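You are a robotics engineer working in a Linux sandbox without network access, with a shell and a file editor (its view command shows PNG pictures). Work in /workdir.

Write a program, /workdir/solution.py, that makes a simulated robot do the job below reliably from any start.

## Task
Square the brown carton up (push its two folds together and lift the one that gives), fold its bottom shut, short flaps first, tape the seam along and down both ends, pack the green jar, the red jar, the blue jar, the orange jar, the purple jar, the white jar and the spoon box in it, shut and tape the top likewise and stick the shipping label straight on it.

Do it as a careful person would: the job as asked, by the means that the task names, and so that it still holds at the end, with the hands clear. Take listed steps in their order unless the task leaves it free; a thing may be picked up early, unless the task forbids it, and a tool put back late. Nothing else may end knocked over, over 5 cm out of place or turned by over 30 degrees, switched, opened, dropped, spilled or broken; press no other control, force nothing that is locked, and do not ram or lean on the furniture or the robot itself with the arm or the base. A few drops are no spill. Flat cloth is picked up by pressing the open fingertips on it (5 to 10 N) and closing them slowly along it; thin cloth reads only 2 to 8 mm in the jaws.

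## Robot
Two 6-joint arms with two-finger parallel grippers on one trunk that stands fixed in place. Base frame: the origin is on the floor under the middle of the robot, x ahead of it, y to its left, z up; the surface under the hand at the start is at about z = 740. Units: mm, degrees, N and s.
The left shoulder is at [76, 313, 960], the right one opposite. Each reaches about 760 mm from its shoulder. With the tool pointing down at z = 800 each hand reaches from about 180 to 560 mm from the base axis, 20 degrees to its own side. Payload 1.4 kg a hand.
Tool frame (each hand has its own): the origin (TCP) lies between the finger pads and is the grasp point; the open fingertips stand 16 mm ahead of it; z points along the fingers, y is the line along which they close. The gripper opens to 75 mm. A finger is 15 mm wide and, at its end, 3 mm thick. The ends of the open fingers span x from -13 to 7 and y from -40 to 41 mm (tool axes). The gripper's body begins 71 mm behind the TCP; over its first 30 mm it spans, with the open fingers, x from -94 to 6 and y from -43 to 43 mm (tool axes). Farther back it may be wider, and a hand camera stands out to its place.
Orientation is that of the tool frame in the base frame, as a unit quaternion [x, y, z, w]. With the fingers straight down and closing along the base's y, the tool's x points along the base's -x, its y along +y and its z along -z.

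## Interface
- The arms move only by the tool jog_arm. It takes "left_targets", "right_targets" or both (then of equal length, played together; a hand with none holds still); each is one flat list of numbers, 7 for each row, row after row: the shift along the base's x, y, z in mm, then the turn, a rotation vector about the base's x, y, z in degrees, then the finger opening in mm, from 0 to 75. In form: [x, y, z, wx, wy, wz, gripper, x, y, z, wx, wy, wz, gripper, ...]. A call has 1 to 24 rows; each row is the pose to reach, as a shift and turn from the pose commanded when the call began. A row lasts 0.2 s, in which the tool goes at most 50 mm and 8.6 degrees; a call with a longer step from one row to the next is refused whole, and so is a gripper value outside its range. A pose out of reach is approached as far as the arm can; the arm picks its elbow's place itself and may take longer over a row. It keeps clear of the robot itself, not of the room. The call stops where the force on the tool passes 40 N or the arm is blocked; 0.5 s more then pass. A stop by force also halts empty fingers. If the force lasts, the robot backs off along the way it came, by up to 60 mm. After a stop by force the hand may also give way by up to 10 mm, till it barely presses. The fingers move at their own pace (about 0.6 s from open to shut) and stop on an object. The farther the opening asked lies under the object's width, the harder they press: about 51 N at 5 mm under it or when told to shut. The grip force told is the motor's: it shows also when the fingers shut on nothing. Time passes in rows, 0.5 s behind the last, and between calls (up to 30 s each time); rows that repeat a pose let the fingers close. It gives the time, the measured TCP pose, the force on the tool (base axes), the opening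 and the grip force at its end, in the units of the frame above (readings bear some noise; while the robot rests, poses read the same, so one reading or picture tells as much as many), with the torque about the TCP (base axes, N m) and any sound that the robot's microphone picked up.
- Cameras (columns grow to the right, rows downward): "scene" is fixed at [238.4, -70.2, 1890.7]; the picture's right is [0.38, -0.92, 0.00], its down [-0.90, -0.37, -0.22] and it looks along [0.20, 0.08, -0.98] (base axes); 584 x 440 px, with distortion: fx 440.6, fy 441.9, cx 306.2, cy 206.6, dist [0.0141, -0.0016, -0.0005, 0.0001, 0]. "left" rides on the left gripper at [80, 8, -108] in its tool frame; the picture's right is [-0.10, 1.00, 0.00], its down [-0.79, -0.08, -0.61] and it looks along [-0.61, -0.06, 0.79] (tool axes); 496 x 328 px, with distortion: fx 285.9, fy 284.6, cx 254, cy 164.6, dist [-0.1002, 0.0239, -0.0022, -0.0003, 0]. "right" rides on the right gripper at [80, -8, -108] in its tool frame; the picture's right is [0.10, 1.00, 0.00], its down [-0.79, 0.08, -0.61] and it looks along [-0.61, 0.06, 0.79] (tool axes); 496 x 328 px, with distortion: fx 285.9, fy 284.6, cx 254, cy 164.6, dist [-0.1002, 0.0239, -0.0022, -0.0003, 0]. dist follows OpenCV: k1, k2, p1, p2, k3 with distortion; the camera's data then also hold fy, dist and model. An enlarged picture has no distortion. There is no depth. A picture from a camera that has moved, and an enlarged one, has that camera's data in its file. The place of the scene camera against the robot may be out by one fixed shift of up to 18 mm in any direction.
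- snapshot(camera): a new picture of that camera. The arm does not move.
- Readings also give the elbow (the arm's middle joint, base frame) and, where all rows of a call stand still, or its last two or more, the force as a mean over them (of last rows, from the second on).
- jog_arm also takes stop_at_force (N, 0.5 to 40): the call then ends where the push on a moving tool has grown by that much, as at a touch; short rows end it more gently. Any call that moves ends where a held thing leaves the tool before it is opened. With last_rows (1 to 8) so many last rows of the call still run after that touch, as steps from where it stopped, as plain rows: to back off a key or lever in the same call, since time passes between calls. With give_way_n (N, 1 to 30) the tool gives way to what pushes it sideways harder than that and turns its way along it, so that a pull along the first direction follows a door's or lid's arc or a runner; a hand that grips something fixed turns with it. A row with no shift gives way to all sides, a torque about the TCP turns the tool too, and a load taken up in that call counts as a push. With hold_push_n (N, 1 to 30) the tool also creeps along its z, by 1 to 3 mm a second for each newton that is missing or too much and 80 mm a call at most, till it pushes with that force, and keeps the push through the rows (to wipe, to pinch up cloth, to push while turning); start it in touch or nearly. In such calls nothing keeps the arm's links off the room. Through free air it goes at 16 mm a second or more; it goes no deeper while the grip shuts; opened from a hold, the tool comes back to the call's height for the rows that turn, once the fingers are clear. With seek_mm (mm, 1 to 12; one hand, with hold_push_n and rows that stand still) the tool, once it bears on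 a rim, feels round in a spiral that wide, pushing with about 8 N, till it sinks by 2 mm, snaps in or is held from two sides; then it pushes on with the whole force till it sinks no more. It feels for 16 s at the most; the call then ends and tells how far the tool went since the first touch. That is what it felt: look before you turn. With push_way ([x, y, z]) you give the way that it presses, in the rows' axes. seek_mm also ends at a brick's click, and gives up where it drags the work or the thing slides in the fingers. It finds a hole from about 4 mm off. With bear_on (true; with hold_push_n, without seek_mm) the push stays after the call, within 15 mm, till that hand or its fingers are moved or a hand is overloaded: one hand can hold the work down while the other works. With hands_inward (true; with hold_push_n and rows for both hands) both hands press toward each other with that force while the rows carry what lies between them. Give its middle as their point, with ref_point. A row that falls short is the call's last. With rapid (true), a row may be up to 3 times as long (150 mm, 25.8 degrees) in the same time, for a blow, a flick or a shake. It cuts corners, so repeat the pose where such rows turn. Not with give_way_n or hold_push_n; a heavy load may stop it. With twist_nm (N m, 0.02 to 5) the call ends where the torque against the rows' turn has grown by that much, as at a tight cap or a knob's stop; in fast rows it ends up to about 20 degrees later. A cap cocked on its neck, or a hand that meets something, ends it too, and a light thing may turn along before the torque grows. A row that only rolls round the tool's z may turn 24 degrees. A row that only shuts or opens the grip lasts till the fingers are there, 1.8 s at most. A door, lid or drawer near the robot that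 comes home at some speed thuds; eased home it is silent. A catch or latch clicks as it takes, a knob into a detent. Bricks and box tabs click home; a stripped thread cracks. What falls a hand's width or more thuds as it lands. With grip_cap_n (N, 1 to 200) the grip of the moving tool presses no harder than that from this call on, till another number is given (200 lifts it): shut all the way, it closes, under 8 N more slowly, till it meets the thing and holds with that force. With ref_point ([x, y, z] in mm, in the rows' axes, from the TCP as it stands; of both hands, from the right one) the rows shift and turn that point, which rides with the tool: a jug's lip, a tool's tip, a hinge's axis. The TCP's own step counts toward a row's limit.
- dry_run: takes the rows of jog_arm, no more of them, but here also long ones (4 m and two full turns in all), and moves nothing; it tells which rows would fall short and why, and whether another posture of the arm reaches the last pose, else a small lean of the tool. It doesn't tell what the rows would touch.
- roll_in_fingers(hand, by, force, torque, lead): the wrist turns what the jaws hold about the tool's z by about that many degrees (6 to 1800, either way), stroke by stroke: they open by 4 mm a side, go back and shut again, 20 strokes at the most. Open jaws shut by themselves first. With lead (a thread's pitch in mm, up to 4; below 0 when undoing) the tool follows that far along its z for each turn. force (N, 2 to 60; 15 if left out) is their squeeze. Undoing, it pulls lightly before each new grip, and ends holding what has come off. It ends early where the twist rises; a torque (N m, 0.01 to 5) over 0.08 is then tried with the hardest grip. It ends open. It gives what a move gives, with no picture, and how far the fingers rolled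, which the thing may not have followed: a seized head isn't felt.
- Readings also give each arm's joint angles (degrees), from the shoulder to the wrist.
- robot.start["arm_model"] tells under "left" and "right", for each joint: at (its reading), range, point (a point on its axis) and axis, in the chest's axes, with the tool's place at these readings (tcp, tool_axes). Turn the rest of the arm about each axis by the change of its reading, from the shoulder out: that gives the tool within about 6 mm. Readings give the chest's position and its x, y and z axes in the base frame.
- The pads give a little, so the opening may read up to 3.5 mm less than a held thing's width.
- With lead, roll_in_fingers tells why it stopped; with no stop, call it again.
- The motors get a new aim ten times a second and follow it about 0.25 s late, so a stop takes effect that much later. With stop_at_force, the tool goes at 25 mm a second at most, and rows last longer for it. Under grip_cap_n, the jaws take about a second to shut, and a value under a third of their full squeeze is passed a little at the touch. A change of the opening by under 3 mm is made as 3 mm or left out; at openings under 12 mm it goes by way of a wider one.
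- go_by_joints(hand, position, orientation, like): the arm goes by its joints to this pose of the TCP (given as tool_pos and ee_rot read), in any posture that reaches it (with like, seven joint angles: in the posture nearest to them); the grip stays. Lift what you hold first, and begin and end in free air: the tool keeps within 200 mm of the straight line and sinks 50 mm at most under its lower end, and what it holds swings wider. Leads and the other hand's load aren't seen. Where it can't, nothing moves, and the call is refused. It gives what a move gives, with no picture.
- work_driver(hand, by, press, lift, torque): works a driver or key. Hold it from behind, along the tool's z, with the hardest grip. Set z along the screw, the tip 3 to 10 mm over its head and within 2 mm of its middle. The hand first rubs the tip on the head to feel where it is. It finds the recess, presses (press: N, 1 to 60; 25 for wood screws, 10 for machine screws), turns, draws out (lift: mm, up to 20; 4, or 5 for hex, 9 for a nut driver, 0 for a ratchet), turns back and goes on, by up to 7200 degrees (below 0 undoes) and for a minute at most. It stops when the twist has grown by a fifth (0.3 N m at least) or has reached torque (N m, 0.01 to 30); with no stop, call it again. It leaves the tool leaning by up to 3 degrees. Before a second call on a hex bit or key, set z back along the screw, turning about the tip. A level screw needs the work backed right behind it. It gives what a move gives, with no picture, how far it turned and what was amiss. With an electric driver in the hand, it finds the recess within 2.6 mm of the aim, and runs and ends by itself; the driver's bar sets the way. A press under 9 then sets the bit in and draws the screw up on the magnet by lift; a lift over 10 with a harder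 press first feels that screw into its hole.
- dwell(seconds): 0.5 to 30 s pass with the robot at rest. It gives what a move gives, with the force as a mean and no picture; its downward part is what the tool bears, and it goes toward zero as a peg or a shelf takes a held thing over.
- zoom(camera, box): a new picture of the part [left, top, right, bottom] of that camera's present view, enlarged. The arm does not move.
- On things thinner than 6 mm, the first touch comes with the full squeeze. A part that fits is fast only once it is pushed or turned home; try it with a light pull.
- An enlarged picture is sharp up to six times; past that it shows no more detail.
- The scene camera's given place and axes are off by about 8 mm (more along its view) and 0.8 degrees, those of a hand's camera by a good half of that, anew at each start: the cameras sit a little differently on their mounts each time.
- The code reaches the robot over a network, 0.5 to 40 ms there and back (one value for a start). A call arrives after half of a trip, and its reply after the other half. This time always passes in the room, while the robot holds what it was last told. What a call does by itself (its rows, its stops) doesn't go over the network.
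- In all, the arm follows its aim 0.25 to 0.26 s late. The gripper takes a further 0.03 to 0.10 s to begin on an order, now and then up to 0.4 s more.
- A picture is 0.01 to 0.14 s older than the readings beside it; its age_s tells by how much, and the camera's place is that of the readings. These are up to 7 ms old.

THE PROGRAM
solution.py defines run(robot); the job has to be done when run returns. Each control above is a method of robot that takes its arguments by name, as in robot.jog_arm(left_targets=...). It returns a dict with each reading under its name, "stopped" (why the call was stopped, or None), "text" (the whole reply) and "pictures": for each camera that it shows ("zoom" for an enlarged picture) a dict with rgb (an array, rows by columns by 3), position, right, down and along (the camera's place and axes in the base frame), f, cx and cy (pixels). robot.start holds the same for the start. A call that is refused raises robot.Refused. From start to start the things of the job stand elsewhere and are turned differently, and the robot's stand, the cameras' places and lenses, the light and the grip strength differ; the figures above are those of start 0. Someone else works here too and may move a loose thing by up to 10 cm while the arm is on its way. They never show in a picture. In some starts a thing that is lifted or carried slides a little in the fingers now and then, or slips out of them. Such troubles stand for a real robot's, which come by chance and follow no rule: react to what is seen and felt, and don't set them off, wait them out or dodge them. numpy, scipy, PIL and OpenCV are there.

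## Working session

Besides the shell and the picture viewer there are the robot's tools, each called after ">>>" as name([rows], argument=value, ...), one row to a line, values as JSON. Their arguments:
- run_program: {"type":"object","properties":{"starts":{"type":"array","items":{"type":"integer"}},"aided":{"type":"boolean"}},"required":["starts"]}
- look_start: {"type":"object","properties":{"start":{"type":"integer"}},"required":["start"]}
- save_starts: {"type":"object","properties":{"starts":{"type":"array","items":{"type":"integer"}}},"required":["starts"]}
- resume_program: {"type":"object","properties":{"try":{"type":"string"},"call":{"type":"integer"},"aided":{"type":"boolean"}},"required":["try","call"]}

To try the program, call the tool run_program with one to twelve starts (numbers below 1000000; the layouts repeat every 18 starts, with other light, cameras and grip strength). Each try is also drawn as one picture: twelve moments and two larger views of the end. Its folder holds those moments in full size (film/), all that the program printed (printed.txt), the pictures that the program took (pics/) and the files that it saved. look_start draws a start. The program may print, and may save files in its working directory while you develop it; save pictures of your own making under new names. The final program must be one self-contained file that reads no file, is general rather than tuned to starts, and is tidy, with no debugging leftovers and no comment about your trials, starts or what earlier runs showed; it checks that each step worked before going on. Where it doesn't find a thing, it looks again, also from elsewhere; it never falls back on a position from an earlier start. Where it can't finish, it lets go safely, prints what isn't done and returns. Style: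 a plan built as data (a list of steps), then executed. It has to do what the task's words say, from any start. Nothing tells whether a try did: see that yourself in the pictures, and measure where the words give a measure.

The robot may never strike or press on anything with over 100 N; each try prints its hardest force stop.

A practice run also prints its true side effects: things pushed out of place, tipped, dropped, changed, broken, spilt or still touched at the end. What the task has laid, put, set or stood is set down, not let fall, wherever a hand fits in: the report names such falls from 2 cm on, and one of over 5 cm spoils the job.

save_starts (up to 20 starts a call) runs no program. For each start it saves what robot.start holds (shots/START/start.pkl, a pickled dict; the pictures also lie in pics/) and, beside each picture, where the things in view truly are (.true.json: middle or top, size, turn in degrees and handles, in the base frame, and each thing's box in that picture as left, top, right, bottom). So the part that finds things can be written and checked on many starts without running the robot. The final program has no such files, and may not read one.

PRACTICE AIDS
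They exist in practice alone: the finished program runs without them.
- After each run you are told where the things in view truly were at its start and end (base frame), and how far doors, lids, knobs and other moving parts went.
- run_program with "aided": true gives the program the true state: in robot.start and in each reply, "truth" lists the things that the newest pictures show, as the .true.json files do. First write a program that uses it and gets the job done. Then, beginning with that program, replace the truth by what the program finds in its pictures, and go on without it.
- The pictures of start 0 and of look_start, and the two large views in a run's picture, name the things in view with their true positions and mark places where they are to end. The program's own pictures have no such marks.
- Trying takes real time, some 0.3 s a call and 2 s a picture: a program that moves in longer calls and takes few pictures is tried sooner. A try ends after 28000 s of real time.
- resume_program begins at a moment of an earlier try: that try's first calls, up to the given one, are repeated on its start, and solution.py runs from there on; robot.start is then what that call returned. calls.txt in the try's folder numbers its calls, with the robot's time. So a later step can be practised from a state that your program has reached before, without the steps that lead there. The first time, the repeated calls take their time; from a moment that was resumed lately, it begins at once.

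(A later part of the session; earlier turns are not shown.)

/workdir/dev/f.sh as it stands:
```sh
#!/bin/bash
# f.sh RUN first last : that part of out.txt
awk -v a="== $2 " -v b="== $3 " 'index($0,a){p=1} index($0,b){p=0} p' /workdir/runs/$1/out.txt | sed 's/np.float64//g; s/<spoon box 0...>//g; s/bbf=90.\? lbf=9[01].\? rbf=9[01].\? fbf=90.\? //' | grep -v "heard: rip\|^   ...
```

View /workdir/pics/m.png

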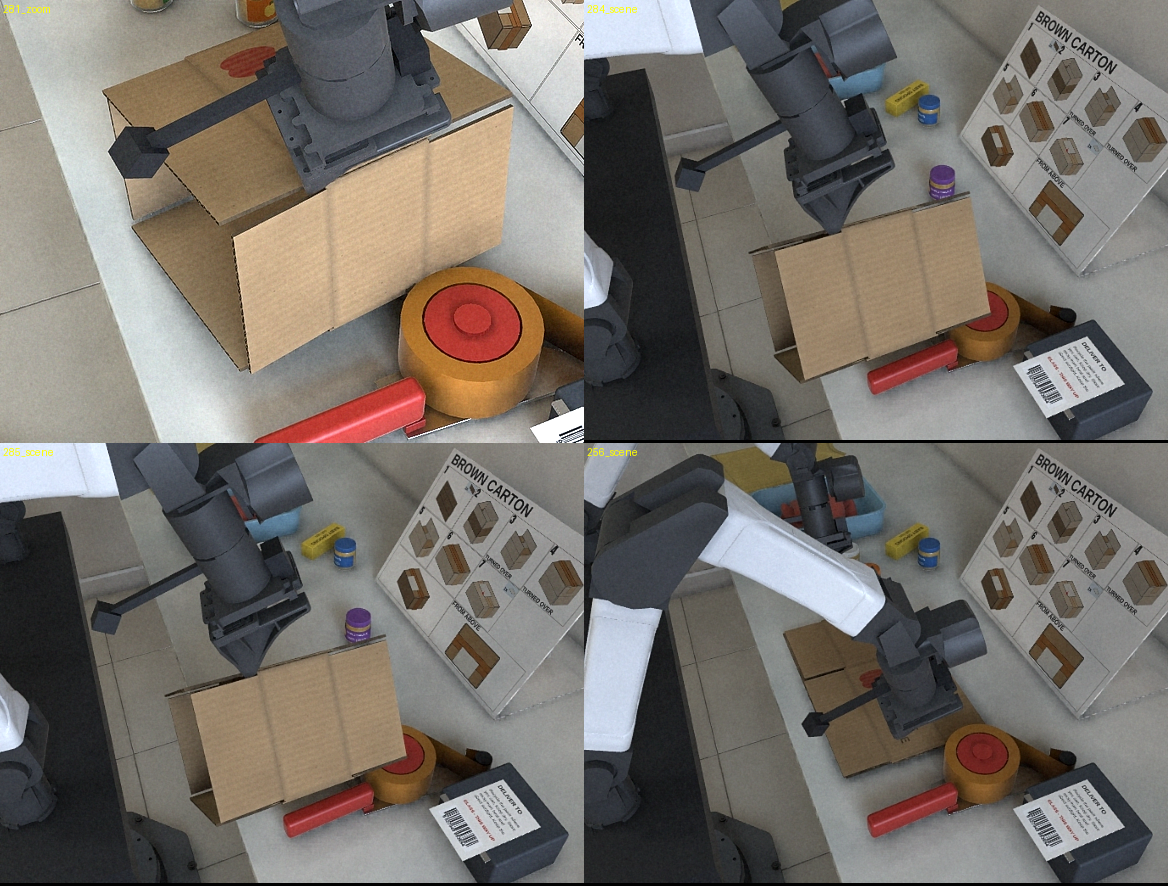

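```bash
cd /workdir; grep -h "released\|\] over" -A1 runs/06[89]*/out.txt | grep -v "^--" | cut -c1-150 | head -90
```

```text
[257] over |L p[414 33 872] e[-0 1 -2] F[-0.1  0.6  0.4] w0 |R p[430 -195 844] e[-8 0 0] F[ 1.9  0.6 -7.1] w35
     lw=135 rw=135 rbf=2 [480 -176 742] y-87 t0
[258] released |L p[414 35 869] e[-0 1 -1] F[-0.1  0.7  0.5] w0 |R p[436 -303 937] e[-0 1 -0] F[-0.2  0.   0.7] w34
     lw=92 rw=92 [482 -175 742] y-87 t0
[253] over |L p[300 213 872] e[0 1 -1] F[ 0.3 -0.9 -0.8] w0 |R p[371 -10 844] e[-5 2 1] F[ 1.3 -0.5 -5.7] w34
     lw=135 rw=2? rbf=2 [398 134 742] y-88 t0
[254] released |L p[300 215 870] e[0 1 -1] F[ 0.2 -1.3 -1.1] w0 |R p[377 -122 937] e[0 -1 -1] F[ 0.1  0.3 -0.1] w34
     lw=92 rw=92 [398 134 742] y-88 t0
[244] over |L p[462 40 871] e[0 1 -3] F[0.2 0.6 0.7] w0 |R p[442 -184 850] e[-4 2 5] F[  1.8   0.6 -12.4] w33
     lw=135 rw=135 [473 -45 742] y-90 t0
[245] released |L p[462 42 869] e[0 1 -2] F[0.2 0.6 0.7] w0 |R p[444 -296 937] e[1 -1 -0] F[-0.   0.5 -0. ] w34
     lw=90 rw=90 [478 -184 742] y-91 t0
[276] over |L p[307 89 872] e[0 1 -1] F[ 0.1 -0.8 -0.4] w0 |R p[305 -137 850] e[-2 2 5] F[  0.9   2.  -15.2] w34
     lw=135 rw=135 [313 -137 742] y-91 t0
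[277] released |L p[308 91 870] e[0 1 -1] F[ 0.1 -0.7 -0.4] w0 |R p[304 -246 937] e[-1 1 -0] F[-0.  -1.3  2.8] w34
     lw=90 rw=90 [313 -138 742] y-91 t0
[258] over |L p[362 140 874] e[0 -1 -0] F[-0.9  4.2  2.8] w0 |R p[322 -86 850] e[-2 -1 5] F[  0.7   2.9 -15.4] w34
     lw=135 rw=135 [352 -87 742] y-93 t0
[259] released |L p[365 143 872] e[0 -1 0] F[-1.   4.1  2.8] w0 |R p[319 -194 937] e[0 -1 -1] F[-0.1 -0.4  1.2] w34
     lw=90 rw=90 [352 -87 742] y-93 t0
[260] over |L p[332 136 872] e[-1 1 -1] F[-0.1 -0.6 -0.1] w0 |R p[347 -92 849] e[-4 0 4] F[  2.4   2.3 -13.5] w34
     lw=135 rw=2? [398 -84 742] y-89 t0
[261] released |L p[332 138 870] e[-1 1 -1] F[0.1 0.1 0.5] w0 |R p[347 -200 936] e[1 0 -1] F[-0.6 -0.9  2.6] w34
     lw=90 rw=90 [398 -84 742] y-89 t0
[279] over |L p[436 35 872] e[1 -0 -1] F[-0.3  1.7  0.7] w0 |R p[479 -188 851] e[-1 2 6] F[  0.6   0.6 -11.3] w34
     lw=135 rw=135 [424 -54 742] y-71 t0
[280] released |L p[436 37 870] e[1 -0 -1] F[-0.3  1.7  0.8] w0 |R p[514 -291 938] e[1 2 1] F[ 0.1 -0.1 -1. ] w34
     lw=90 rw=90 [475 -186 742] y-76 t0
[247] over |L p[564 92 873] e[1 0 -1] F[-0.5  0.7  0. ] w0 |R p[496 -130 845] e[2 2 2] F[ 0.  -0.1 -5.5] w35
     lw=135 rw=135 [468 -105 742] y-104 t0
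[248] released |L p[567 94 871] e[1 1 -1] F[-0.5  0.7  0.1] w0 |R p[485 -240 937] e[-1 1 -1] F[0.1 0.1 0.6] w34
     lw=92 rw=92 [468 -106 742] y-103 t0
[253] over |L p[320 159 872] e[-0 0 -2] F[0.4 2.5 2.4] w0 |R p[307 -65 850] e[0 2 5] F[ -1.    1.7 -12.2] w34
     lw=135 rw=135 [303 -56 742] y-93 t0
[254] released |L p[320 161 869] e[0 0 -1] F[0.4 2.4 2.4] w0 |R p[297 -174 938] e[-0 1 0] F[ 0.3 -1.1  1.7] w34
     lw=90 rw=90 [303 -56 742] y-93 t0
[244] over |L p[414 33 871] e[-1 0 -2] F[0.1 2.1 1.7] w0 |R p[434 -192 845] e[-5 2 1] F[ 1.  -0.3 -5.5] w34
     lw=135 rw=135 [482 -184 742] y-86 t0
[245] released |L p[415 35 869] e[-0 0 -2] F[0.1 2.1 1.7] w0 |R p[435 -301 936] e[-1 2 -1] F[-0.4 -1.2  2.7] w34
     lw=83 rw=83 rbf=-4 [473 -214 763] y-82 t11
[405] over |L p[425 144 871] e[-2 1 -2] F[-0.5  3.7  3.2] w0 |R p[456 -86 849] e[-1 -1 7] F[  0.4   3.3 -13.6] w34
     lw=135 rw=135 [446 47 742] y-82 t0
[406] released |L p[425 146 869] e[-2 1 -2] F[-0.6  3.1  2.8] w0 |R p[468 -188 937] e[-1 2 1] F[ 0.2 -0.8 -0.3] w34
     lw=90 rw=90 [466 -79 742] y-82 t0
[316] over |L p[358 294 873] e[0 0 -1] F[-0.2 -0.2 -0.1] w0 |R p[358 63 843] e[-0 -3 1] F[-0.2  0.7 -5.5] w34
     lw=135 rw=2? [300 82 742] y-96 t0
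[317] released |L p[359 296 870] e[0 1 -1] F[-0.2 -0.2 -0.1] w0 |R p[344 -43 936] e[-0 -1 -2] F[ 0.3 -1.1  2.9] w34
     lw=93 rw=93 [300 84 742] y-95 t0
[259] over |L p[339 124 874] e[-0 1 -0] F[ 0.2 -1.2 -1.8] w0 |R p[405 -97 850] e[-5 -5 4] F[  1.9   3.1 -13. ] w34
     lw=135 rw=135 rbf=2 [415 54 742] y-78 t0
[260] released |L p[341 127 872] e[-0 1 -0] F[ 0.2 -1.1 -1.7] w0 |R p[430 -200 936] e[-0 -0 -1] F[-0.5 -0.6  2.9] w34
     lw=90 rw=90 [445 -82 742] y-75 t0
[252] over |L p[390 231 874] e[-0 -1 -0] F[-0.6  1.4  1.3] w0 |R p[491 27 851] e[-2 3 5] F[ 1.   0.1 -7.6] w34
     lw=135 rw=2? [461 17 742] y-70 t0
[253] released |L p[392 234 872] e[-0 -1 -0] F[-0.6  1.4  1.3] w0 |R p[519 -81 937] e[1 1 -0] F[ 0.   0.4 -0.1] w34
     lw=90 rw=90 [461 17 742] y-70 t0
[262] over |L p[295 208 872] e[-2 -0 -1] F[0.6 3.6 3.4] w0 |R p[294 -16 850] e[-1 3 4] F[ -0.1   1.7 -11. ] w33
     lw=135 rw=2? [304 -13 742] y-95 t0
[263] released |L p[296 210 870] e[-2 -0 -1] F[0.6 3.6 3.5] w0 |R p[284 -128 939] e[0 -1 1] F[-0.1  0.8 -1.6] w34
     lw=90 rw=90 [304 -13 742] y-95 t0
[274] over |L p[398 211 872] e[-2 0 -1] F[-1.1  2.1  2.1] w0 |R p[469 -3 851] e[-4 1 5] F[  1.3   1.2 -10. ] w34
     lw=135 rw=2? [509 17 742] y-68 t0
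[275] released |L p[398 213 870] e[-2 0 -1] F[-1.1  2.1  2.1] w0 |R p[513 -105 938] e[-1 1 0] F[-0.2 -0.2  0.4] w34
     lw=90 rw=90 [511 17 742] y-68 t0
[248] over |L p[506 140 871] e[-0 1 -2] F[ 0.4 -1.  -0.3] w0 |R p[489 -84 852] e[1 3 6] F[  0.8   0.8 -10.1] w34
     lw=135 rw=135 [518 53 742] y-90 t0
[249] released |L p[506 142 869] e[-0 1 -2] F[ 0.4 -1.  -0.3] w0 |R p[485 -194 935] e[1 2 -2] F[-0.1 -1.1  2.8] w34
     lw=90 rw=90 [520 -82 742] y-89 t0
[283] over |L p[438 36 869] e[1 1 -4] F[-0.7  2.9  2.1] w0 |R p[478 -190 851] e[1 0 6] F[  0.9   1.4 -11.7] w34
     lw=135 rw=2? [455 -192 742] y-77 t0
[284] released |L p[437 38 867] e[1 1 -4] F[-0.7  3.   2.2] w0 |R p[510 -293 938] e[1 1 1] F[ 0.1  0.3 -1.9] w34
     lw=90 rw=2? [455 -195 742] y-77 t0
[243] over |L p[574 93 872] e[-0 1 -2] F[-1.3  2.4  1. ] w0 |R p[495 -131 851] e[1 -1 6] F[  1.2   1.8 -11.2] w34
     lw=135 rw=135 [490 -126 742] y-97 t0
[244] released |L p[577 96 871] e[-0 1 -2] F[-1.3  2.4  1.1] w0 |R p[487 -239 936] e[-1 1 -1] F[-0.2 -0.7  2. ] w34
     lw=90 rw=90 [490 -126 742] y-97 t0
```

```bash
cd /workdir; W=200 dev/f.sh 069_start73 3 4 | head -60; W=220 dev/f.sh 069_start73 9 10 | head -60
```

```text
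== 3 square the carton up [call 218 t=328 real 371 cpu 44 mem 268]
<carton 0.91><tape gun 0.98>park 30 [393 -419 769] [44]
<tape gun 0.98>gun check True [-2 1 0]
[242] held lifted [-1 -2 -3][0 -2 -3] w 21.8
[245] held carried [-1 0 -1][-1 0 -2] w 21.8
[247] down |R p[417 -398 753] e[2 0 3] F[-0.6 -0.6 -3.9] w22
<tape gun 0.99>strayed 0 tips (0, (0.0))
[262] squeezed(1,) |L p[427 122 772] e[11 -49 29] F[ 0.1 -0.1  0.1] w0 |R p[456 -136 767] e[-10 60 18] F[ 0.1  0.9 -0.6] w34
     lw=2 rw=2 [440 66 742] y-81 t0
square the carton up: the hands missed the folds
     lw=2 rw=2 [440 66 742] y-81 t0
<carton 0.91>strayed 0 tips (0, (0.0))
[286] squeezed(1,) |L p[444 102 773] e[21 -49 30] F[-0.  -0.9 -0.6] w0 |R p[481 -151 768] e[-25 61 19] F[-0.2  1.1 -1.6] w34
     lw=2 rw=2 [446 47 742] y-82 t0
square the carton up: the hands missed the folds
     lw=2 rw=2? [446 47 742] y-82 t0
<carton 0.85><tape gun 0.98>park 22 [300 -386 769] [94]
<tape gun 0.98>gun check True [-1 -3 0]
[315] held lifted [-0 0 -2][0 -1 -2] w 21.8
[318] held carried [1 2 -3][2 0 -3] w 21.8
[320] down |R p[299 -355 752] e[1 1 2] F[  0.4  -3.2 -12.3] w22
<tape gun 0.98>strayed 0 tips (0, (0.0))
[335] squeezed(1,) |L p[442 83 774] e[13 -50 30] F[-0.2 -0.5 -0.1] w0 |R p[461 -174 766] e[-12 60 17] F[ 0.   0.6 -0.2] w34
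     lw=2 rw=2 [446 47 742] y-82 t0
square the carton up: the hands missed the folds
     lw=2 rw=2 [446 47 742] y-82 t0
<carton 0.89>strayed 0 tips (0, (0.0))
[355] squeezed(1,) |L p[443 81 773] e[13 -50 30] F[ 0.1 -0.6 -0.4] w0 |R p[460 -175 768] e[-12 61 18] F[ 0.1  0.4 -0.3] w34
     lw=2 rw=2 [446 47 742] y-82 t0
square the carton up: the hands missed the folds
     lw=2 rw=2 [446 47 742] y-82 t0
<carton 0.89>strayed 0 tips (0, (0.0))
[375] squeezed(1,) |L p[447 58 775] e[14 -51 31] F[-0.1 -0.   0.3] w0 |R p[461 -197 767] e[-15 61 18] F[ 0.   0.7 -0.8] w34
     lw=2 rw=2 [446 47 742] y-82 t0
square the carton up: the hands missed the folds
     lw=2 rw=2 [446 47 742] y-82 t0
<carton 0.90>strayed 0 tips (0, (0.0))
[395] squeezed(1,) |L p[435 100 747] e[4 -9 4] F[  1.8 -16.1   1. ] w0 |R p[475 -250 752] e[-5 8 2] F[-1.3 17.7 -2.1] w36
     lw=2 rw=2 [446 47 742] y-82 t0
[396] squeezed(2, 3, 4, 5) |L p[436 101 749] e[4 -8 6] F[  0.5 -10.9   0.5] w0 |R p[475 -234 820] e[-3 4 1] F[-1.1 11.6 -2. ] w35
     lw=32 rw=32 [446 47 742] y-82 t0
shrunk 8.2
[397] squeezed(6, 7, 8) |L p[433 105 769] e[1 -2 0] F[ 0.4 -3.9  2.7] w0 |R p[472 -199 858] e[-0 -0 2] F[-0.5  6.8 -4.2] w35
     lw=58 rw=58 [446 47 742] y-82 t0
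[398] squeezed(9, 10) |L p[439 48 768] e[-1 6 -3] F[ 0.4 -8.1 -0.1] w0 |R p[474 -219 880] e[-1 0 3] F[-0.1  5.8 -6.2] w34
     lw=74 rw=74 [446 47 742] y-82 t0
[399] squeezed(11, 12) |L p[441 44 744] e[1 0 1] F[-0.4 -3.5  0.8] w0 |R p[463 -131 887] e[-2 13 7] F[ 0.4  0.9 -7.3] w34
     lw=108 rw=108 [446 47 742] y-82 t0
[401] held |L p[441 44 745] e[1 -0 2] F[-0.3 -3.5  0.4] w0 |R p[463 -130 885] e[-2 14 5] F[ 0.3 -1.5 -7.8] w34
     lw=109 rw=109 [446 47 742] y-82 t0
[405] over |L p[425 144 871] e[-2 1 -2] F[-0.5  3.7  3.2] w0 |R p[456 -86 849] e[-1 -1 7] F[  0.4   3.3 -13.6] w34
     lw=135 rw=135 [446 47 742] y-82 t0
[406] released |L p[425 146 869] e[-2 1 -2] F[-0.6  3.1  2.8] w0 |R p[468 -188 937] e[-1 2 1] F[ 0.2 -0.8 -0.3] w34
     lw=90 rw=90 [466 -79 742] y-82 t0
     lw=90? rw=90 [466 -79 742] y-82 t0
== 9 pack the green jar [call 850 t=1490 real 1864 cpu 176 mem 268]
pack the green jar: the green jar is not to be seen
     lw=91 rw=91 ltf=-51 rtf=-50 [431 19 787] y-89 t90
<box 0.61 skew 1>seen [-50 -0 -52 1]   box [362 18 789] [90] err [-3 1 -2] yaw -0.5     lw=91 rw=91 ltf=-51 rtf=-50 [431 19 787] y-89 t90
pack the green jar: the green jar is not to be seen
     lw=91 rw=91 ltf=-51 rtf=-50 [431 19 787] y-89 t90
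<box 0.61 skew 1>seen [-50 -0 -53 1]   box [362 18 789] [90] err [-2 1 -2] yaw -0.8     lw=91 rw=91 ltf=-51 rtf=-50 [431 19 787] y-89 t90
pack the green jar: the green jar is not to be seen
     lw=91 rw=91 ltf=-51 rtf=-50 [431 19 787] y-89 t90
<box 0.61 skew -0>seen [-52 0 -52 1]   box [361 18 789] [90] err [-2 1 -2] yaw -0.8     lw=91 rw=91 ltf=-51 rtf=-50 [431 19 787] y-89 t90
pack the green jar: the green jar is not to be seen
     lw=91 rw=91 ltf=-51 rtf=-50 [431 19 787] y-89 t90
<box 0.61 skew -0>seen [-51 0 -52 1]   box [361 18 789] [90] err [-2 1 -2] yaw -0.8     lw=91 rw=91 ltf=-51 rtf=-50 [431 19 787] y-89 t90
pack the green jar: the green jar is not to be seen
     lw=91 rw=91 ltf=-51 rtf=-50 [431 19 787] y-89 t90
<box 0.61 skew 0>seen [-52 0 -52 0]   box [361 17 789] [90] err [-1 1 -2] yaw -0.8     lw=91 rw=91 ltf=-51 rtf=-50 [431 19 787] y-89 t90
pack the green jar: the green jar is not to be seen
     lw=91 rw=91 ltf=-51 rtf=-50 [431 19 787] y-89 t90
memory 268 cpu 217
```

```bash
cd /workdir; cat src/o_pack.py src/l_handle.py
```

```text
# ---------------------------------------------------------------------------------------------
# Packing. An item's frame lies in the middle of its foot.
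# ---------------------------------------------------------------------------------------------

SPOON_BOX = 'spoon box'
ITEMS = ('green jar', 'red jar', 'blue jar', 'orange jar', 'purple jar', 'white jar', SPOON_BOX)
JAR_RADIUS, JAR_HEIGHT, SPOON_SIZE = 24, 56, vec(115, 34, 32)
FLOOR = -SHORT_WALL / 2
SPOON_BOX_GRIP = 25
# Where each item is lowered into the box and where it is pushed toward, x toward the left hand.
PATTERN = (((60, 10), (88, 27)), ((45, -20), (88, -27)), ((5, 15), (42, 27)), ((-5, -20), (42, -27)),
           ((-38, 15), (-7, 27)), ((-52, -20), (-7, -27)), ((-80, 0), (-67, 0)))


def item_solids(name, pose):
    if name == SPOON_BOX:
        return [block(pose, SPOON_SIZE * vec(-0.5, -0.5, 0), SPOON_SIZE * vec(0.5, 0.5, 1))]
    return [drum(pose, JAR_RADIUS, JAR_HEIGHT)]


def item_balls(name):
    if name == SPOON_BOX:
        return vec(np.linspace(-42, 42, 5), 0, 17, 17)
    return vec(0, 0, vec(24, 36), 24)


def item_width(name):
    return SPOON_SIZE[1] if name == SPOON_BOX else 2 * JAR_RADIUS


def item_height(name):
    return SPOON_SIZE[2] if name == SPOON_BOX else JAR_HEIGHT


Hold = namedtuple('Hold', 'lean offset depth')


def item_grasp(name, hold, tilt=0):
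    """The tool's pose on an item: leaning, off its middle, the pads this deep under its top."""
    return (shift(-hold.offset, 0, item_height(name) - hold.depth) @ rot(X, tilt) @ rot(Y, -hold.lean) @ DOWN
            @ shift(0, 0, 8 - TIP))


def packing_holds(name):
    if name == SPOON_BOX:
        return [Hold(lean, offset, 5) for lean in (-8, 0, 8, 16) for offset in (20, 32, 44)]
    return [Hold(lean, 0, 10) for lean in (-16, -8, 0, 8, 16, 24)]


def moving_holds(name, pose):
    if name == SPOON_BOX:
        return [Hold(lean, offset, 13) for lean in (0, 15, -15, 30, 45) for offset in (0, -35, 35)]
    if lies(pose):
        return [Hold(lean, 0, 12) for lean in (52, 58, 63, -45, 90, -90)]
    return [Hold(lean, 0, 18 - lean / 6) for lean in (0, 15, -15, 30, 42, 52, 58, 63)]


def item_spins(name):
    return range(0, 360, 180 if name == SPOON_BOX else 15)


def item_in_sight(cell, hand, name, pose, tools):
    """Whether the hand's camera has a free line to an item's top from these poses of the tool."""
    return sight_room(cell, hand, place(tools @ cell.arms[hand].mount), at(pose, item_height(name) * Z), name) > 15


def table_options(cell, hand, name, pose, hold, taking=True):
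    """Ways down to an item's place on the table, and back up. The jaws straighten a skew spoon box."""
    slack = (0, -12, 12, -25, 25) if name == SPOON_BOX and taking else (0,)
    c = choices(spin=item_spins(name), opening=(75, item_width(name) + 14), slant=(0, 0.6), skew=slack,
                tilt=slack if hold.depth > 10 else (0,))
    away = unit((place(pose) - WORK) * (X + Y))
    lifts = shift(vec(85, 45, 15, 0)[:, None] * (Z + c.slant[..., None] * away))
    offset = shift(-hold.offset, 0, 0)
    poses = lifts @ pose @ rot(Z, c.spin) @ offset @ rot(Z, c.skew) @ inv(offset) @ item_grasp(name, hold, c.tilt)
    own = gap(carried(lifts[:, :2] @ pose, item_balls(name)), cell.solids('table', name)).min(-1)
    hidden = ~item_in_sight(cell, hand, name, pose, poses[:, 0])
    cost = (75 - c.opening) / 60 * (1 + np.abs(c.skew)) + (np.abs(c.skew) + np.abs(c.tilt)) / 40 + c.slant / 4
    return cell.options(hand, poses, c.opening, np.where(own > 0, cost.ravel() + hidden / 8, np.inf), without=[name])


def reach_merit(cell, name):
    """The merit of getting hold of an item once those before it are packed; the right hand would have to hand it on."""
    then, record = cell.supposed(ITEMS[:ITEMS.index(name)]), -np.inf
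    for hand, hold in itertools.product(HANDS, moving_holds(name, cell.poses[name])):
        if record < FAIR:
            for option in table_options(then, hand, name, cell.poses[name], hold)[:1]:
                record = max(record, min(option.merit, FAIR) - (hand == 'right'))
    return record + 1


def movable(cell):
    """The goods on the table that a hand can get hold of, the nearest to the work first."""
    return [name for name in loose(cell) if any(table_options(cell, hand, name, cell.poses[name], hold)
                                                for hand in HANDS for hold in moving_holds(name, cell.poses[name]))]


def floor(box):
    """The frame in the middle of the box's floor, x toward the left hand."""
    return box @ rot(Z, 90 * sides_by_hand(box, SHORT_FLAPS)['left']) @ shift(0, 0, FLOOR)


def planned_seat(name):
    """Where an item should come to stand on the box's floor, which is a little short of where it is pushed toward."""
    x, y = PATTERN[ITEMS.index(name)][1]
    return shift(x - 3.5, y, 0) @ rot(Z, 90)


def packed_pose(cell, name):
    return floor(cell.box) @ cell.packed.get(name, planned_seat(name))


def pack_options(cell, name, hold):
    """Ways for the left hand to lower an item into the box and slide it to its place, nudging its neighbours along."""
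    c = choices(spin=item_spins(name), tilt=(0, -9, 9), back=(0, -8, 12, 25))
    (x, y), end = PATTERN[ITEMS.index(name)]
    stops = np.array([(60, 0, 175), (x, y / 2, 100), (x, y, 50), (x, y, 6), (*end, 6),
                      (*end, 2 * (name == SPOON_BOX)), (*end, 30), (end[0], 0, 90), (60, 0, 150)])
    stops = stops + vec(-c.back * np.isin(range(9), (1, 2, 3)), 0, np.abs(c.tilt) / 3)
    poses = floor(cell.box) @ shift(stops) @ rot(Z, 90 + c.spin) @ item_grasp(name, hold, c.tilt)
    packed = ITEMS[:ITEMS.index(name)]
    inside = [solid for other in packed for solid in item_solids(other, packed_pose(cell, other))]
    nudged = [solid for other in packed for solid in item_solids(other, floor(cell.box) @ shift(3.5, 0, 0) @ planned_seat(other))]
    around = cell.solids('table', name, *packed)
    fingers = carried(poses, finger_balls(item_width(name)))
    own = carried(poses @ inv(item_grasp(name, hold)), item_balls(name))
    free = np.min([gap(carried(poses, HAND_BODY), around + inside).min(-1) + 3, gap(fingers, around).min(-1) + 5,
                   gap(fingers[:, 3], inside) + 3, gap(own[:, 2:4], around + inside).min(-1) + 1], 0)
    nudge = np.maximum(0, -np.minimum(gap(fingers[:, 5], nudged), 2 * gap(own[:, 5], nudged)))
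    merits = merit(joint_room(cell.arms['left'].joints_for(poses)).min(-1), 2 * free) - nudge / 20
    merits = merits - np.ravel(np.abs(c.tilt) / 25 + np.abs(c.back) / 100)
    return [Option(merits[n], n, poses[n], 0) for n in np.argsort(-merits)[:1] if np.isfinite(merits[n])]


def last_look(cell, hand, name, hold, tool):
    """How far an item stands off its place, seen from the hand or else from above; None if it seems to be gone."""
    pose = cell.poses[name]
    if hold.lean < 35 and item_in_sight(cell, hand, name, pose, tool[None]):
        found = item_search(cell, name)([take_view(cell, hand)], pose, 12)
        print('item check', found.sure, place(found.pose - pose))  #dbg
        return place(found.pose - pose) if found.sure and norm(place(found.pose - pose)) < 8 else None
    found = item_search(cell, name)([overview(cell)], pose)
    print('item check above', found.sure, place(found.pose - pose))  #dbg
    return None if found.sure and norm(place(found.pose - pose)) > 18 else 0 * Z


def take_item(cell, hand, name, hold, option):
    """Picks an item up. A doubt about its place is not raised again once a closer look has cleared it."""
    pose, way = cell.poses[name], option.way
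    cell.travel(hand, way[0], option.opening[0])
    if norm(cell.doubted.pop(name, 0 * Z) - place(pose)) > 6:
        off = last_look(cell, hand, name, hold, way[0])
        if off is None:
            cell.doubted[name] = place(pose)
            raise Trouble(f'the {name} is no longer where it was')
        way = shift(off / 2) @ way
    pick_up(cell, hand, Load(name, way, option.opening[0], item_grasp(name, hold), item_width(name), 1.2, 0 * Z,
                             item_balls(name), SPOON_BOX_GRIP if name == SPOON_BOX else FULL_GRIP))


def bare_spots(cell, name):
    """Places of the table for an item, and their costs: it is best away from the work and near the left hand."""
    c = choices(x=range(180, 660, 25), y=range(-300, 600, 25), yaw=range(0, 180, 45 if name == SPOON_BOX else 180))
    spots = on_table(c.x, c.y, c.yaw)[:, 0]
    room = gap(carried(spots, item_balls(name)), cell.solids('table', name))
    costs = (np.abs(norm((place(spots) - BASE['left'])[:, :2]) - 340) / 120 - np.minimum(room, 60) / 25
             + np.maximum(0, 330 - norm(place(spots) - WORK)) / 70)
    usable = (room > 20) & (cell.inside_table(place(spots)) > 36)
    return spots[usable], costs[usable] / 3


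def move_item(cell, name, suits):
    """Stands an item on a bare place of the table whose pose `suits`.

    A fallen jar that points the wrong way to be stood up is only laid down the right way round.
    """
    pose, takes, plans, (spots, costs) = cell.poses[name], [], [], bare_spots(cell, name)
    for hand in HANDS:
        takes += sorted(((take.merit - abs(hold.lean) / 150, hand, hold, take) for hold in moving_holds(name, pose)
                         for take in table_options(cell, hand, name, pose, hold)[:1]), reverse=True)[:3]
    expect(takes, f'the {name} is out of reach', NoRoom)
    if all(abs(hold.lean) == 90 for _, _, hold, _ in takes):
        spots, suits = spots @ rot(Z, 120) @ shift(-JAR_HEIGHT / 2, 0, JAR_RADIUS) @ rot(Y, 90), lies
    for spot, _ in varied(spots, costs):
        score, plan = top((weakest(score, put.merit), (hand, hold, take, put)) for score, hand, hold, take in takes
                          for put in table_options(cell, hand, name, spot, hold, taking=False)[:1])
        if plan and suits(spot):
            plans.append((score, plan))
        if len(plans) == 3 or top(plans)[0] > GOOD:
            break
    hand, hold, take, put = best(*plans)
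    print('move', name, hand, hold, take.merit.round(2), put.merit.round(2), I(place(put.way[-1])))  #dbg
    take_item(cell, hand, name, hold, take)
    cell.travel(hand, put.way[0])
    put_down(cell, hand, put.way, put.opening[0], put.way[-2::-1])
    cell.go_home(hand)
    find_item(cell, name)


def packing_ways(cell, name):
    """The ways into the box for an item, each with its hold, the best first."""
    puts = [(hold, option) for hold in packing_holds(name) for option in pack_options(cell, name, hold)]
    return sorted(puts, key=lambda put: -put[1].merit)[:6]


def plan_pick(cell, name, pose, puts):
    """The best way to take an item from this pose so that it can go in by one of the ways `puts`."""
    return top((weakest(put.merit, take.merit), (hold, take, put))
               for hold, put in puts for take in table_options(cell, 'left', name, pose, hold)[:1])


def pack_item(cell, name):
    """Puts an item in its place in the box, first setting it nearer if need be."""
    puts = packing_ways(cell, name)
    expect(puts, f'there is no room in the carton for the {name}')
    wanted = min(FAIR, puts[0][1].merit - 0.3)
    for _ in range(1 + lies(cell.poses[name])):
        if plan_pick(cell, name, cell.poses[name], puts)[0] < wanted:
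            move_item(cell, name, lambda pose: plan_pick(cell, name, pose, puts)[0] > wanted)
    hold, take, put = best(plan_pick(cell, name, cell.poses[name], puts))
    print('pack', name, hold, take.merit.round(2), put.merit.round(2))  #dbg
    take_item(cell, 'left', name, hold, take)
    cell.travel('left', put.way[0])
    expect_unmoved(cell)
    put_down(cell, 'left', put.way[:6], item_width(name) + 5, put.way[6:])
    cell.go_home('left')


def shows_packed(cell, name):
    """Whether the last views show the item's colour at its place in the box."""
    colour = 'yellow' if name == SPOON_BOX else name.split()[0]
    return colour_share(cell, colour, packed_pose(cell, name) @ shift(0, 0, item_height(name)), 18, 18) > 0.3


def follow_packed(cell):
    """Notes where in the box the last views show the jars."""
    for name in set(cell.packed) - {SPOON_BOX}:
        found = [item_search(cell, name)([view], packed_pose(cell, name), 25) for view in cell.views]
        seats = [place(inv(floor(cell.box)) @ pose) for pose, sure, *_ in found if sure]
        if seats:
            cell.packed[name] = shift(np.mean(seats, 0))




# ---------------------------------------------------------------------------------------------
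# Picking things up and setting them down
# ---------------------------------------------------------------------------------------------

def holds_on(arm):
    return -6 - arm.load.width / 8 < arm.width - arm.load.width < 6


def pick_up(cell, hand, load):
    """From the start of the load's way, goes down it, grips and comes up again."""
    arm = cell.arms[hand]
    cell.move(speed=15, hold=1, **{hand: map(Aim, load.way[1:])})
    if abs(cell.grip(hand, 0, load.grip) - load.width) > 6:
        cell.grip(hand, load.opening)
        raise Trouble(f'the hand missed the {load.name}')
    arm.load = load
    cell.handled.add(load.name)
    cell.lost.discard(load.name)
    del cell.things[load.name]
    cell.move(speed=14, **{hand: map(Aim, load.way[::-1])})
    held_rep(cell, hand, 'lifted')  #dbg


def put_down(cell, hand, way, opening, way_out):
    """From the start of a way, goes down it till the load stands, which may hang lower than it was taken."""
    arm, load = cell.arms[hand], cell.arms[hand].load
    held_rep(cell, hand, 'carried')  #dbg
    high = (place(way - way[-1])[:, 2] > 30).sum()
    cell.move(speed=18, hold=1, **{hand: map(Aim, way[1:high])})
    cell.move(speed=5, hold=1, stop_at_force=22, **{hand: map(Aim, way[high:])})
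    cell.st('down', [hand])  #dbg
    expect(holds_on(arm), f'the {load.name} slipped out of the hand')
    expect(norm(place(arm.pose - way[-1])) < 20, f'something is in the way of the {load.name}')
    arm.load = NO_LOAD
    cell.grip(hand, opening)
    cell.set_thing(load.name, way[-1] @ inv(load.grasp))
    cell.move(speed=15, grip_cap_n=FULL_GRIP, **{hand: map(Aim, way_out)})


def put_back(cell, hand):
    """Sets the load down where it was taken, or, if it has been lost, notes where to look for it."""
    arm, load = cell.arms[hand], cell.arms[hand].load
    if holds_on(arm):
        cell.travel(hand, load.way[0])
        put_down(cell, hand, load.way, load.opening, load.way[-2::-1])
    else:
        taken, lost = (pose @ inv(load.grasp) for pose in (load.way[-1], arm.pose))
        cell.set_thing(load.name, moved(taken, *place(lost - taken)[:2], wrap(heading(lost) - heading(taken))))
        cell.lost.add(load.name)
        arm.load = NO_LOAD
```

```bash
cd /workdir; cat dev/aid.py | head -150
```

```text
# ---- development aids (never in the final program)
import pickle, time, sys, resource
np.set_printoptions(precision=1, suppress=True, linewidth=170)
def I(v): return '['+' '.join(f'{x:.0f}' for x in np.ravel(v))+']'
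class Dev(Cell):
    def __init__(s,robot,cal=None):
        IN_SIM.append(1); Cell.__init__(s,robot); s.log=[]; s.n=0; s.truth={}; s.x={}; s.see(robot.start)
        if 'scene' in robot.start.get('pictures',{}): s.scene_cam={k:v for k,v in robot.start['pictures']['scene'].items() if k!='rgb'}
    def see(s,r):
        s.t=r.get('t',getattr(s,'t',0)); s.fresh={t['name'] for t in r.get('truth',[])}
        for t in r.get('truth',[]): s.truth[t['name']]=t
    def call(s,control,**kw):
        r=Cell.call(s,control,**kw); s.n+=1; s.see(r)
        extra=[l for l in r['text'].split('\n') if l and not any(l.startswith(k) for k in('stops so','t:','left_','right_','chest','left joints','right joints'))]
        if extra and control=='jog_arm' and not('stop_at_force' in kw and len(extra)==1): print(f'[{s.n}]',[e[:150] for e in extra])
        s.log.append(dict({k:v for k,v in r.items() if k not in('pictures','text','arm_model')},n=s.n,control=control,cams={c:{k:v for k,v in p.items() if k!='rgb'} for c,p in r.get('pictures',{}).items()},
            arms={h:dict(pose=a.pose,reading=a.reading,errors=a.errors) for h,a in s.arms.items()}))
        return r
    def mark(s,name):
        """state for resume_program"""
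        st={k:v for k,v in s.__dict__.items() if k not in('robot','log','survey','views')}; st['or_else']=[]
        open(f'state_{name}.pkl','wb').write(pickle.dumps(plain(st)))
    def troubled(s):
        import traceback; print('   at',' < '.join(f'{f.name}:{f.lineno}' for f in traceback.extract_tb(sys.exc_info()[2])[::-1]),f'[{s.n}]'); s.troubles=getattr(s,'troubles',[])+[str(sys.exc_info()[1])[:60]]; s.snap('scene'); s.ang()
    def save(s): pickle.dump(s.log,open('log.pkl','wb'))
    def snap(s,c): return s.call('snapshot',camera=c)['pictures'][c]
    def zoom_at(s,p,size):
        c=s.scene_cam; d=np.asarray(p,float)-c['position']; z=d@c['along']; u=c['cx']+c['f']*(d@c['right'])/z; v=c['cy']+c['f']*(d@c['down'])/z
        w=min(size*c['f']/z/2,219); u=np.clip(u,w*1.32,584-w*1.32); v=np.clip(v,w,440-w)
        return s.call('zoom',camera='scene',box=[int(b) for b in(max(0,u-w*1.32),v-w,min(584,u+w*1.32),v+w)])
    def st(s,tag='',hs=HANDS):
        o=f'[{s.n}] {tag}'
        for h in hs:
            a=s.arms[h]; p=at(a.pose,a.contact); o+=f' |{h[0].upper()} p{I(p)} e{I(p-at(a.aim,a.contact))} F{a.push()} w{a.width:.0f}'
        print(o)
    def ang(s,tag=''):
        print('   ',tag,' '.join(f"{''.join(w[0] for w in n.split()[2:])}={t['now']:.0f}{'' if n in s.fresh else '?'}" for n,t in sorted(s.truth.items(),key=lambda x:x[0][::-1]) if 'now' in t and 'carton' in n and n not in('brown carton back wall',) and abs(t['now'])>1.5),
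              *[f"{I(t['centre'])} y{t['yaw']:.0f} t{t['tilt']}" for n,t in s.truth.items() if n=='brown carton'])
def plain(o):
    if isinstance(o,tuple) and hasattr(o,'_fields'): return {'@t':type(o).__name__,'v':[plain(x) for x in o]}
    if isinstance(o,dict): return {k:plain(v) for k,v in o.items()}
    if isinstance(o,(list,tuple)): return type(o)(plain(x) for x in o)
    if type(o).__name__ in globals() and hasattr(o,'__dict__'): return {'@o':type(o).__name__,'v':plain(o.__dict__)}
    return o
def unplain(o):
    if isinstance(o,dict):
        if '@t' in o: return globals()[o['@t']](*[unplain(x) for x in o['v']])
        if '@o' in o: x=object.__new__(globals()[o['@o']]); x.__dict__.update(unplain(o['v'])); return x
        return {k:unplain(v) for k,v in o.items()}
    if isinstance(o,(list,tuple)): return type(o)(unplain(x) for x in o)
    return o
def resume(robot,run,name):
    import glob; IN_SIM.append(1)
    d=object.__new__(Dev); d.__dict__.update(unplain(pickle.load(open(glob.glob(f'/workdir/runs/{run}*/state_{name}.pkl')[0],'rb')))); d.robot=robot; d.log=[]; d.views=[]; d.__dict__.setdefault('taped',set()); d.squeezes=d.squeezes or [] if not isinstance(d.squeezes,int) else []; d.__dict__.setdefault('lost',set()); d.__dict__.setdefault('doubted',{}); d.packed=d.packed if isinstance(d.packed,dict) else {n:planned_seat(n) for n in d.packed}; [a.__dict__.setdefault('stopped',False) for a in d.arms.values()]
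    return d
def truth_things(d):
    for n,t in d.truth.items():
        T=on_table(*t['centre'][:2],t.get('yaw',0)) if 'centre' in t else None
        if n.endswith('jar'): d.things[n]=[drum(T,24,56)]
        if n=='spoon box': d.things[n]=[block(T,(-58,-17,0),(58,17,32))]
def true_box(d,bottom_up):
    """pose of the upright carton (z up) from the truth"""
    t=d.truth['brown carton']
    c=np.array(t['centre'],float); near=d.guess
    yaw=heading(near)+wrap(t['yaw']-heading(near),180); y=along(rot(Z,yaw),Y); s=np.sign((place(near)-c)@y)
    T=shift(c+s*76.75*y)@rot(Z,yaw); T[2,3]=TABLE+(HALF_FLAT if bottom_up else 49); return T
def true_gun(d):
    g=d.truth['red tape gun']; return on_table(*g['handles'][0][:2],g['yaw'])@shift(0,0,GUN_LEVEL)
def gun_now(d,tag=''):
    g=d.truth['red tape gun']; a=d.arms['right']; G=a.pose@inv(d.grasp)
    print(tag,GUN,I(g['centre']),I(g['handles'][0]),g['yaw'],g['tilt'],'' if 'red tape gun' in d.fresh else 'STALE','model',I(at(G,(92.7,17.8,0))),I(place(G)))
def tape_rep(d,seam,tag,pic=230):
    R=d.arms['right']; L=d.arms['left']; p=at(inv(seam)@R.pose,R.contact); Gn=inv(seam)@R.pose@inv(TAPE_GRASP)
    if pic: d.zoom_at(at(R.pose,R.contact),pic)
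    else: d.snap('scene')
    g=d.truth['red tape gun']; t=d.truth['brown carton']
    print(f'[{d.n}]',tag,'roller',I(p),'e',I(atan2(-Gn[2,0],-Gn[0,0])),'axis',I(100*Gn[:3,2]),'F',along(inv(seam),R.push()),'L',along(inv(seam),L.push()),'gun',held_error(d,'right'),'box',box_error(d),'t',t['tilt'])
def held_error(d,hand):
    a=d.arms[hand]; n={GUN:'red tape gun',LABEL:'shipping label'}.get(a.load.name,a.load.name); t=d.truth[n]; G=inv(d.gauge@a.pose@inv(a.load.grasp))
    if a.load.name==GUN: o=I(at(G,t['handles'][0]))+I(at(G,t['centre'])-(92.7,17.8,0))
    else: o=I(at(G,t['centre']))+f" t{t['tilt']}"
    return o+('' if n in d.fresh else '?')
def held_rep(d,hand,tag):
    d.tag=tag; take_view(d,hand); d.tag=''; print(f'[{d.n}] held',tag,held_error(d,hand),'w',d.arms[hand].width)
def pack_rep(d):
    F=inv(d.gauge@floor(d.box)); print('   packed',' '.join(f"{n[0]}{I(at(F,d.truth[n]['centre']))}t{d.truth[n]['tilt']}{'' if n in d.fresh else '?'}" for n in d.packed),'seen',*[I(place(p)[:2]) for p in d.packed.values()])
def label_rep(d,tag,size=260):
    d.zoom_at(at(lid(d.box),(0,0,20)),size); t=d.truth['shipping label']; print(tag,I(at(inv(lid(d.box)),t['centre'])),round(wrap(t['yaw']-90-heading(d.box),180)),t['tilt'],t['foot_top_z'],'' if t['name'] in d.fresh else 'STALE'); d.ang()

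_take_view=take_view; _overview=overview
def keep_view(cell,v):
    if not IN_SIM: return v
    o=dict(v.__dict__,n=cell.n,truth={k:cell.truth[k] for k in cell.fresh},tag=getattr(cell,'tag',''),arms={h:dict(pose=a.pose,width=a.width,load=a.load,errors=a.errors) for h,a in cell.arms.items()})
    o['clear']=cv2.imencode('.png',np.uint8(o['clear']*255))[1]; o['rgb']=cv2.imencode('.png',np.ascontiguousarray(o['rgb']))[1]
    o['cell']={k:getattr(cell,k,None) for k in('things','box','upper','lower','sleeve','opened','poses','gauge','table','packed')}
    with open('views.pkl','ab') as f: pickle.dump([plain(o)],f)
    return v
def take_view(cell,hand,pose=None): return keep_view(cell,_take_view(cell,hand,pose))
def overview(cell): return keep_view(cell,_overview(cell))
def load_views(f):
    V=[]; f=open(f,'rb'); O=[]
    while f.peek(1): O+=pickle.load(f)
    for o in O:
        v=object.__new__(HandView if 'hand' in o else View); v.__dict__.update(unplain(o)); v.clear=np.float32(cv2.imdecode(v.clear,-1)/255); v.rgb=cv2.imdecode(v.rgb,-1); V.append(v)
        if hasattr(v,'distortion'):
            K=np.vstack([np.c_[np.diag(v.focus),v.centre],Z]); m,_=cv2.initUndistortRectifyMap(K,np.array(v.distortion,float),None,K,v.rgb.shape[1::-1],cv2.CV_32FC2)
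            v.rgb=cv2.remap(v.rgb,m,None,cv2.INTER_CUBIC); v.clear=np.float32(cv2.remap(v.clear,m,None,cv2.INTER_NEAREST))
    return V
def true_flat(d):
    c=d.truth['brown carton']; return on_table(*c['centre'][:2],c['yaw']+90)@shift(0,-75,0)

import builtins
def print(*a,**k):
    """everything goes to out.txt; only say() reaches the reply"""
    if 'FAKE' in globals() or not IN_SIM: return builtins.print(*a,**k)
    with open('out.txt','a') as f: builtins.print(*a,**k,file=f)
def say(*a): builtins.print(*a)
IN_SIM=[]
def compare_truth(d):
    """perceived places against the truth, after a rigid fit (kept as d.gauge: mine -> true)"""
    T=d.truth; P={n:(place(d.poses[n]),T[n]['centre']) for n in ITEMS if n in T}
    P.update(flat=(place(d.sleeve),T['brown carton']['centre']),gun=(place(d.poses[GUN]),T['red tape gun']['handles'][0]),label=(place(d.poses[FEEDER]),T['shipping label']['centre']))
    A,B=[np.array([[*p[k][:2],0] for p in P.values()]) for k in(0,1)]
    r=least_squares(lambda x:(at(shift(*x[:2],0)@rot(Z,x[2]),A)-B)[:,:2].ravel(),np.zeros(3),loss='soft_l1'); d.gauge=shift(*r.x[:2],0)@rot(Z,r.x[2])
    return f'gauge{r.x} '+' '.join(f'{n[:3]}{I(e)}' for n,e in zip(P,r.fun.reshape(-1,2)))+' yaw'+str(vec(wrap(heading(d.sleeve)-T['brown carton']['yaw']-90),wrap(heading(d.poses[GUN])-T['red tape gun']['yaw']),wrap(heading(d.poses[FEEDER])-T['shipping label']['yaw']-90),wrap(heading(d.poses[SPOON_BOX])-T[SPOON_BOX]['yaw'],180))+r.x[2])

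def report(d,name,found,true):
    e=at(d.gauge,place(found))-true; print('   found',name,I(place(found)),I(heading(found)),'err',I(e),'' if name in d.fresh else '?')
def box_error(d):
    t=d.truth['brown carton']; B=d.gauge@d.box; c=at(inv(B),t['centre'])
    return f"err {I([c[0],abs(c[1])-76.75,c[2]])} yaw {wrap(heading(B)-t['yaw'],180):.1f}{'' if 'brown carton' in d.fresh else '?'}"
_find_box=find_box
def find_box(d,*a):
    r=_find_box(d,*a); print('   box',I(place(d.box)),I(heading(d.box)),box_error(d) if hasattr(d,'gauge') else '',end=''); d.ang(); return r
def go(d,first=0,last=99):
    t0=time.time(); k=first
    try:
        for k,step in list(enumerate(PLAN))[first:last]:
            print(f'== {k} {step.name} [call {d.n} t={d.t:.0f} real {time.time()-t0:.0f} cpu {time.process_time():.0f} mem {resource.getrusage(resource.RUSAGE_SELF).ru_maxrss//1024}]'); d.mark(str(k))
            if not attempt(d,step): say('FAILED',k,step.name,getattr(d,'troubles',[])); return
            if k==2: print(compare_truth(d))
        d.mark(str(k+1)); say('done',getattr(d,'troubles',[]))
    except Exception:
        import traceback; print(traceback.format_exc()); say('CRASH',k,traceback.format_exc()[-200:])
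    finally:
        print('memory',resource.getrusage(resource.RUSAGE_SELF).ru_maxrss//1024,'cpu',round(time.process_time()))
```

```bash
cd /workdir; W=220 dev/f.sh 069_start73 0 3 | head -30;  W=220 dev/f.sh 069_start73 8 9 | head -40
```

```text
== 0 measure the arms against the carton and the board [call 0 t=0 real 0 cpu 1 mem 105]
<carton 0.53><carton 0.90><carton 0.87>== 1 find the things on the table [call 97 t=131 real 192 cpu 28 mem 255]
<tape gun 0.99><label feeder 0.99><label feeder 0.99>green jar 0.81 red jar 0.86 blue jar 0.86 orange jar 0.93 purple jar 0.78 white jar 0.45 == 2 feel the height of the table [call 148 t=236 real 297 cpu 40 mem 268]
friction 0.5 touch left [358.6 200.  738.4]
friction 0.6 touch left [440.4 200.3 738.1]
friction 0.7 touch right [ 339.9 -240.1  739. ]
friction 0.6 touch right [ 460.8 -361.   745.1]
<carton 0.94>after [(739.8), (739.3), (737.9), (741.8)]
gauge[-8.  -0.3  0.5] gre[-0 -1] red[0 0] blu[1 -1] ora[-1 0] pur[-0 -0] whi[1 0] spo[-1 1] fla[1 3] gun[1 -0] lab[-1 -1] yaw[-0.5 -0.2 -0.1  0. ]
== 8 spread the short top flaps [call 759 t=1317 real 1715 cpu 156 mem 268]
move green jar left Hold(lean=0, offset=0, depth=18.0) 2.0 2.15 [230 275 786]
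item check True [ 2. -1.  0.]
[771] held lifted [0 1 26] t0 w 45.2
[774] held carried [-0 -0 25] t0 w 45.2
[776] down |L p[229 275 770] e[-1 0 -0] F[0.2 0.  1.1] w45
[777] ['heard: crash']
spread the short top flaps: the green jar is not to be seen
     lw=91 rw=91 [430 21 787] y-90 t90
<box 0.56 skew 0>seen [0 0 -2 0]   box [360 20 789] [90] err [-3 1 -2] yaw 0.7     lw=91 rw=91 [430 21 787] y-90 t90
flaps [(1.98), (2.03)]
strayed 0     before lw=91 rw=91 [430 21 787] y-90 t90
[837] pushed |L p[361 182 827] e[1 -3 0] F[ 0.   1.  -3.2] w0 |R p[360 -143 828] e[-1 1 -0] F[ 0.3 -0.1 -3.1] w0
     lw=91 rw=91 ltf=-94 rtf=-94 [431 19 787] y-89 t90
<box 0.61 skew 0><box 0.61 skew 0><box 0.61 skew 2><box 0.61 skew 0>seen [-52 -0 -51 1]   box [362 18 789] [90] err [-2 1 -2] yaw -0.5     lw=91 rw=91 ltf=-51 rtf=-50 [431 19 787] y-89 t90
```

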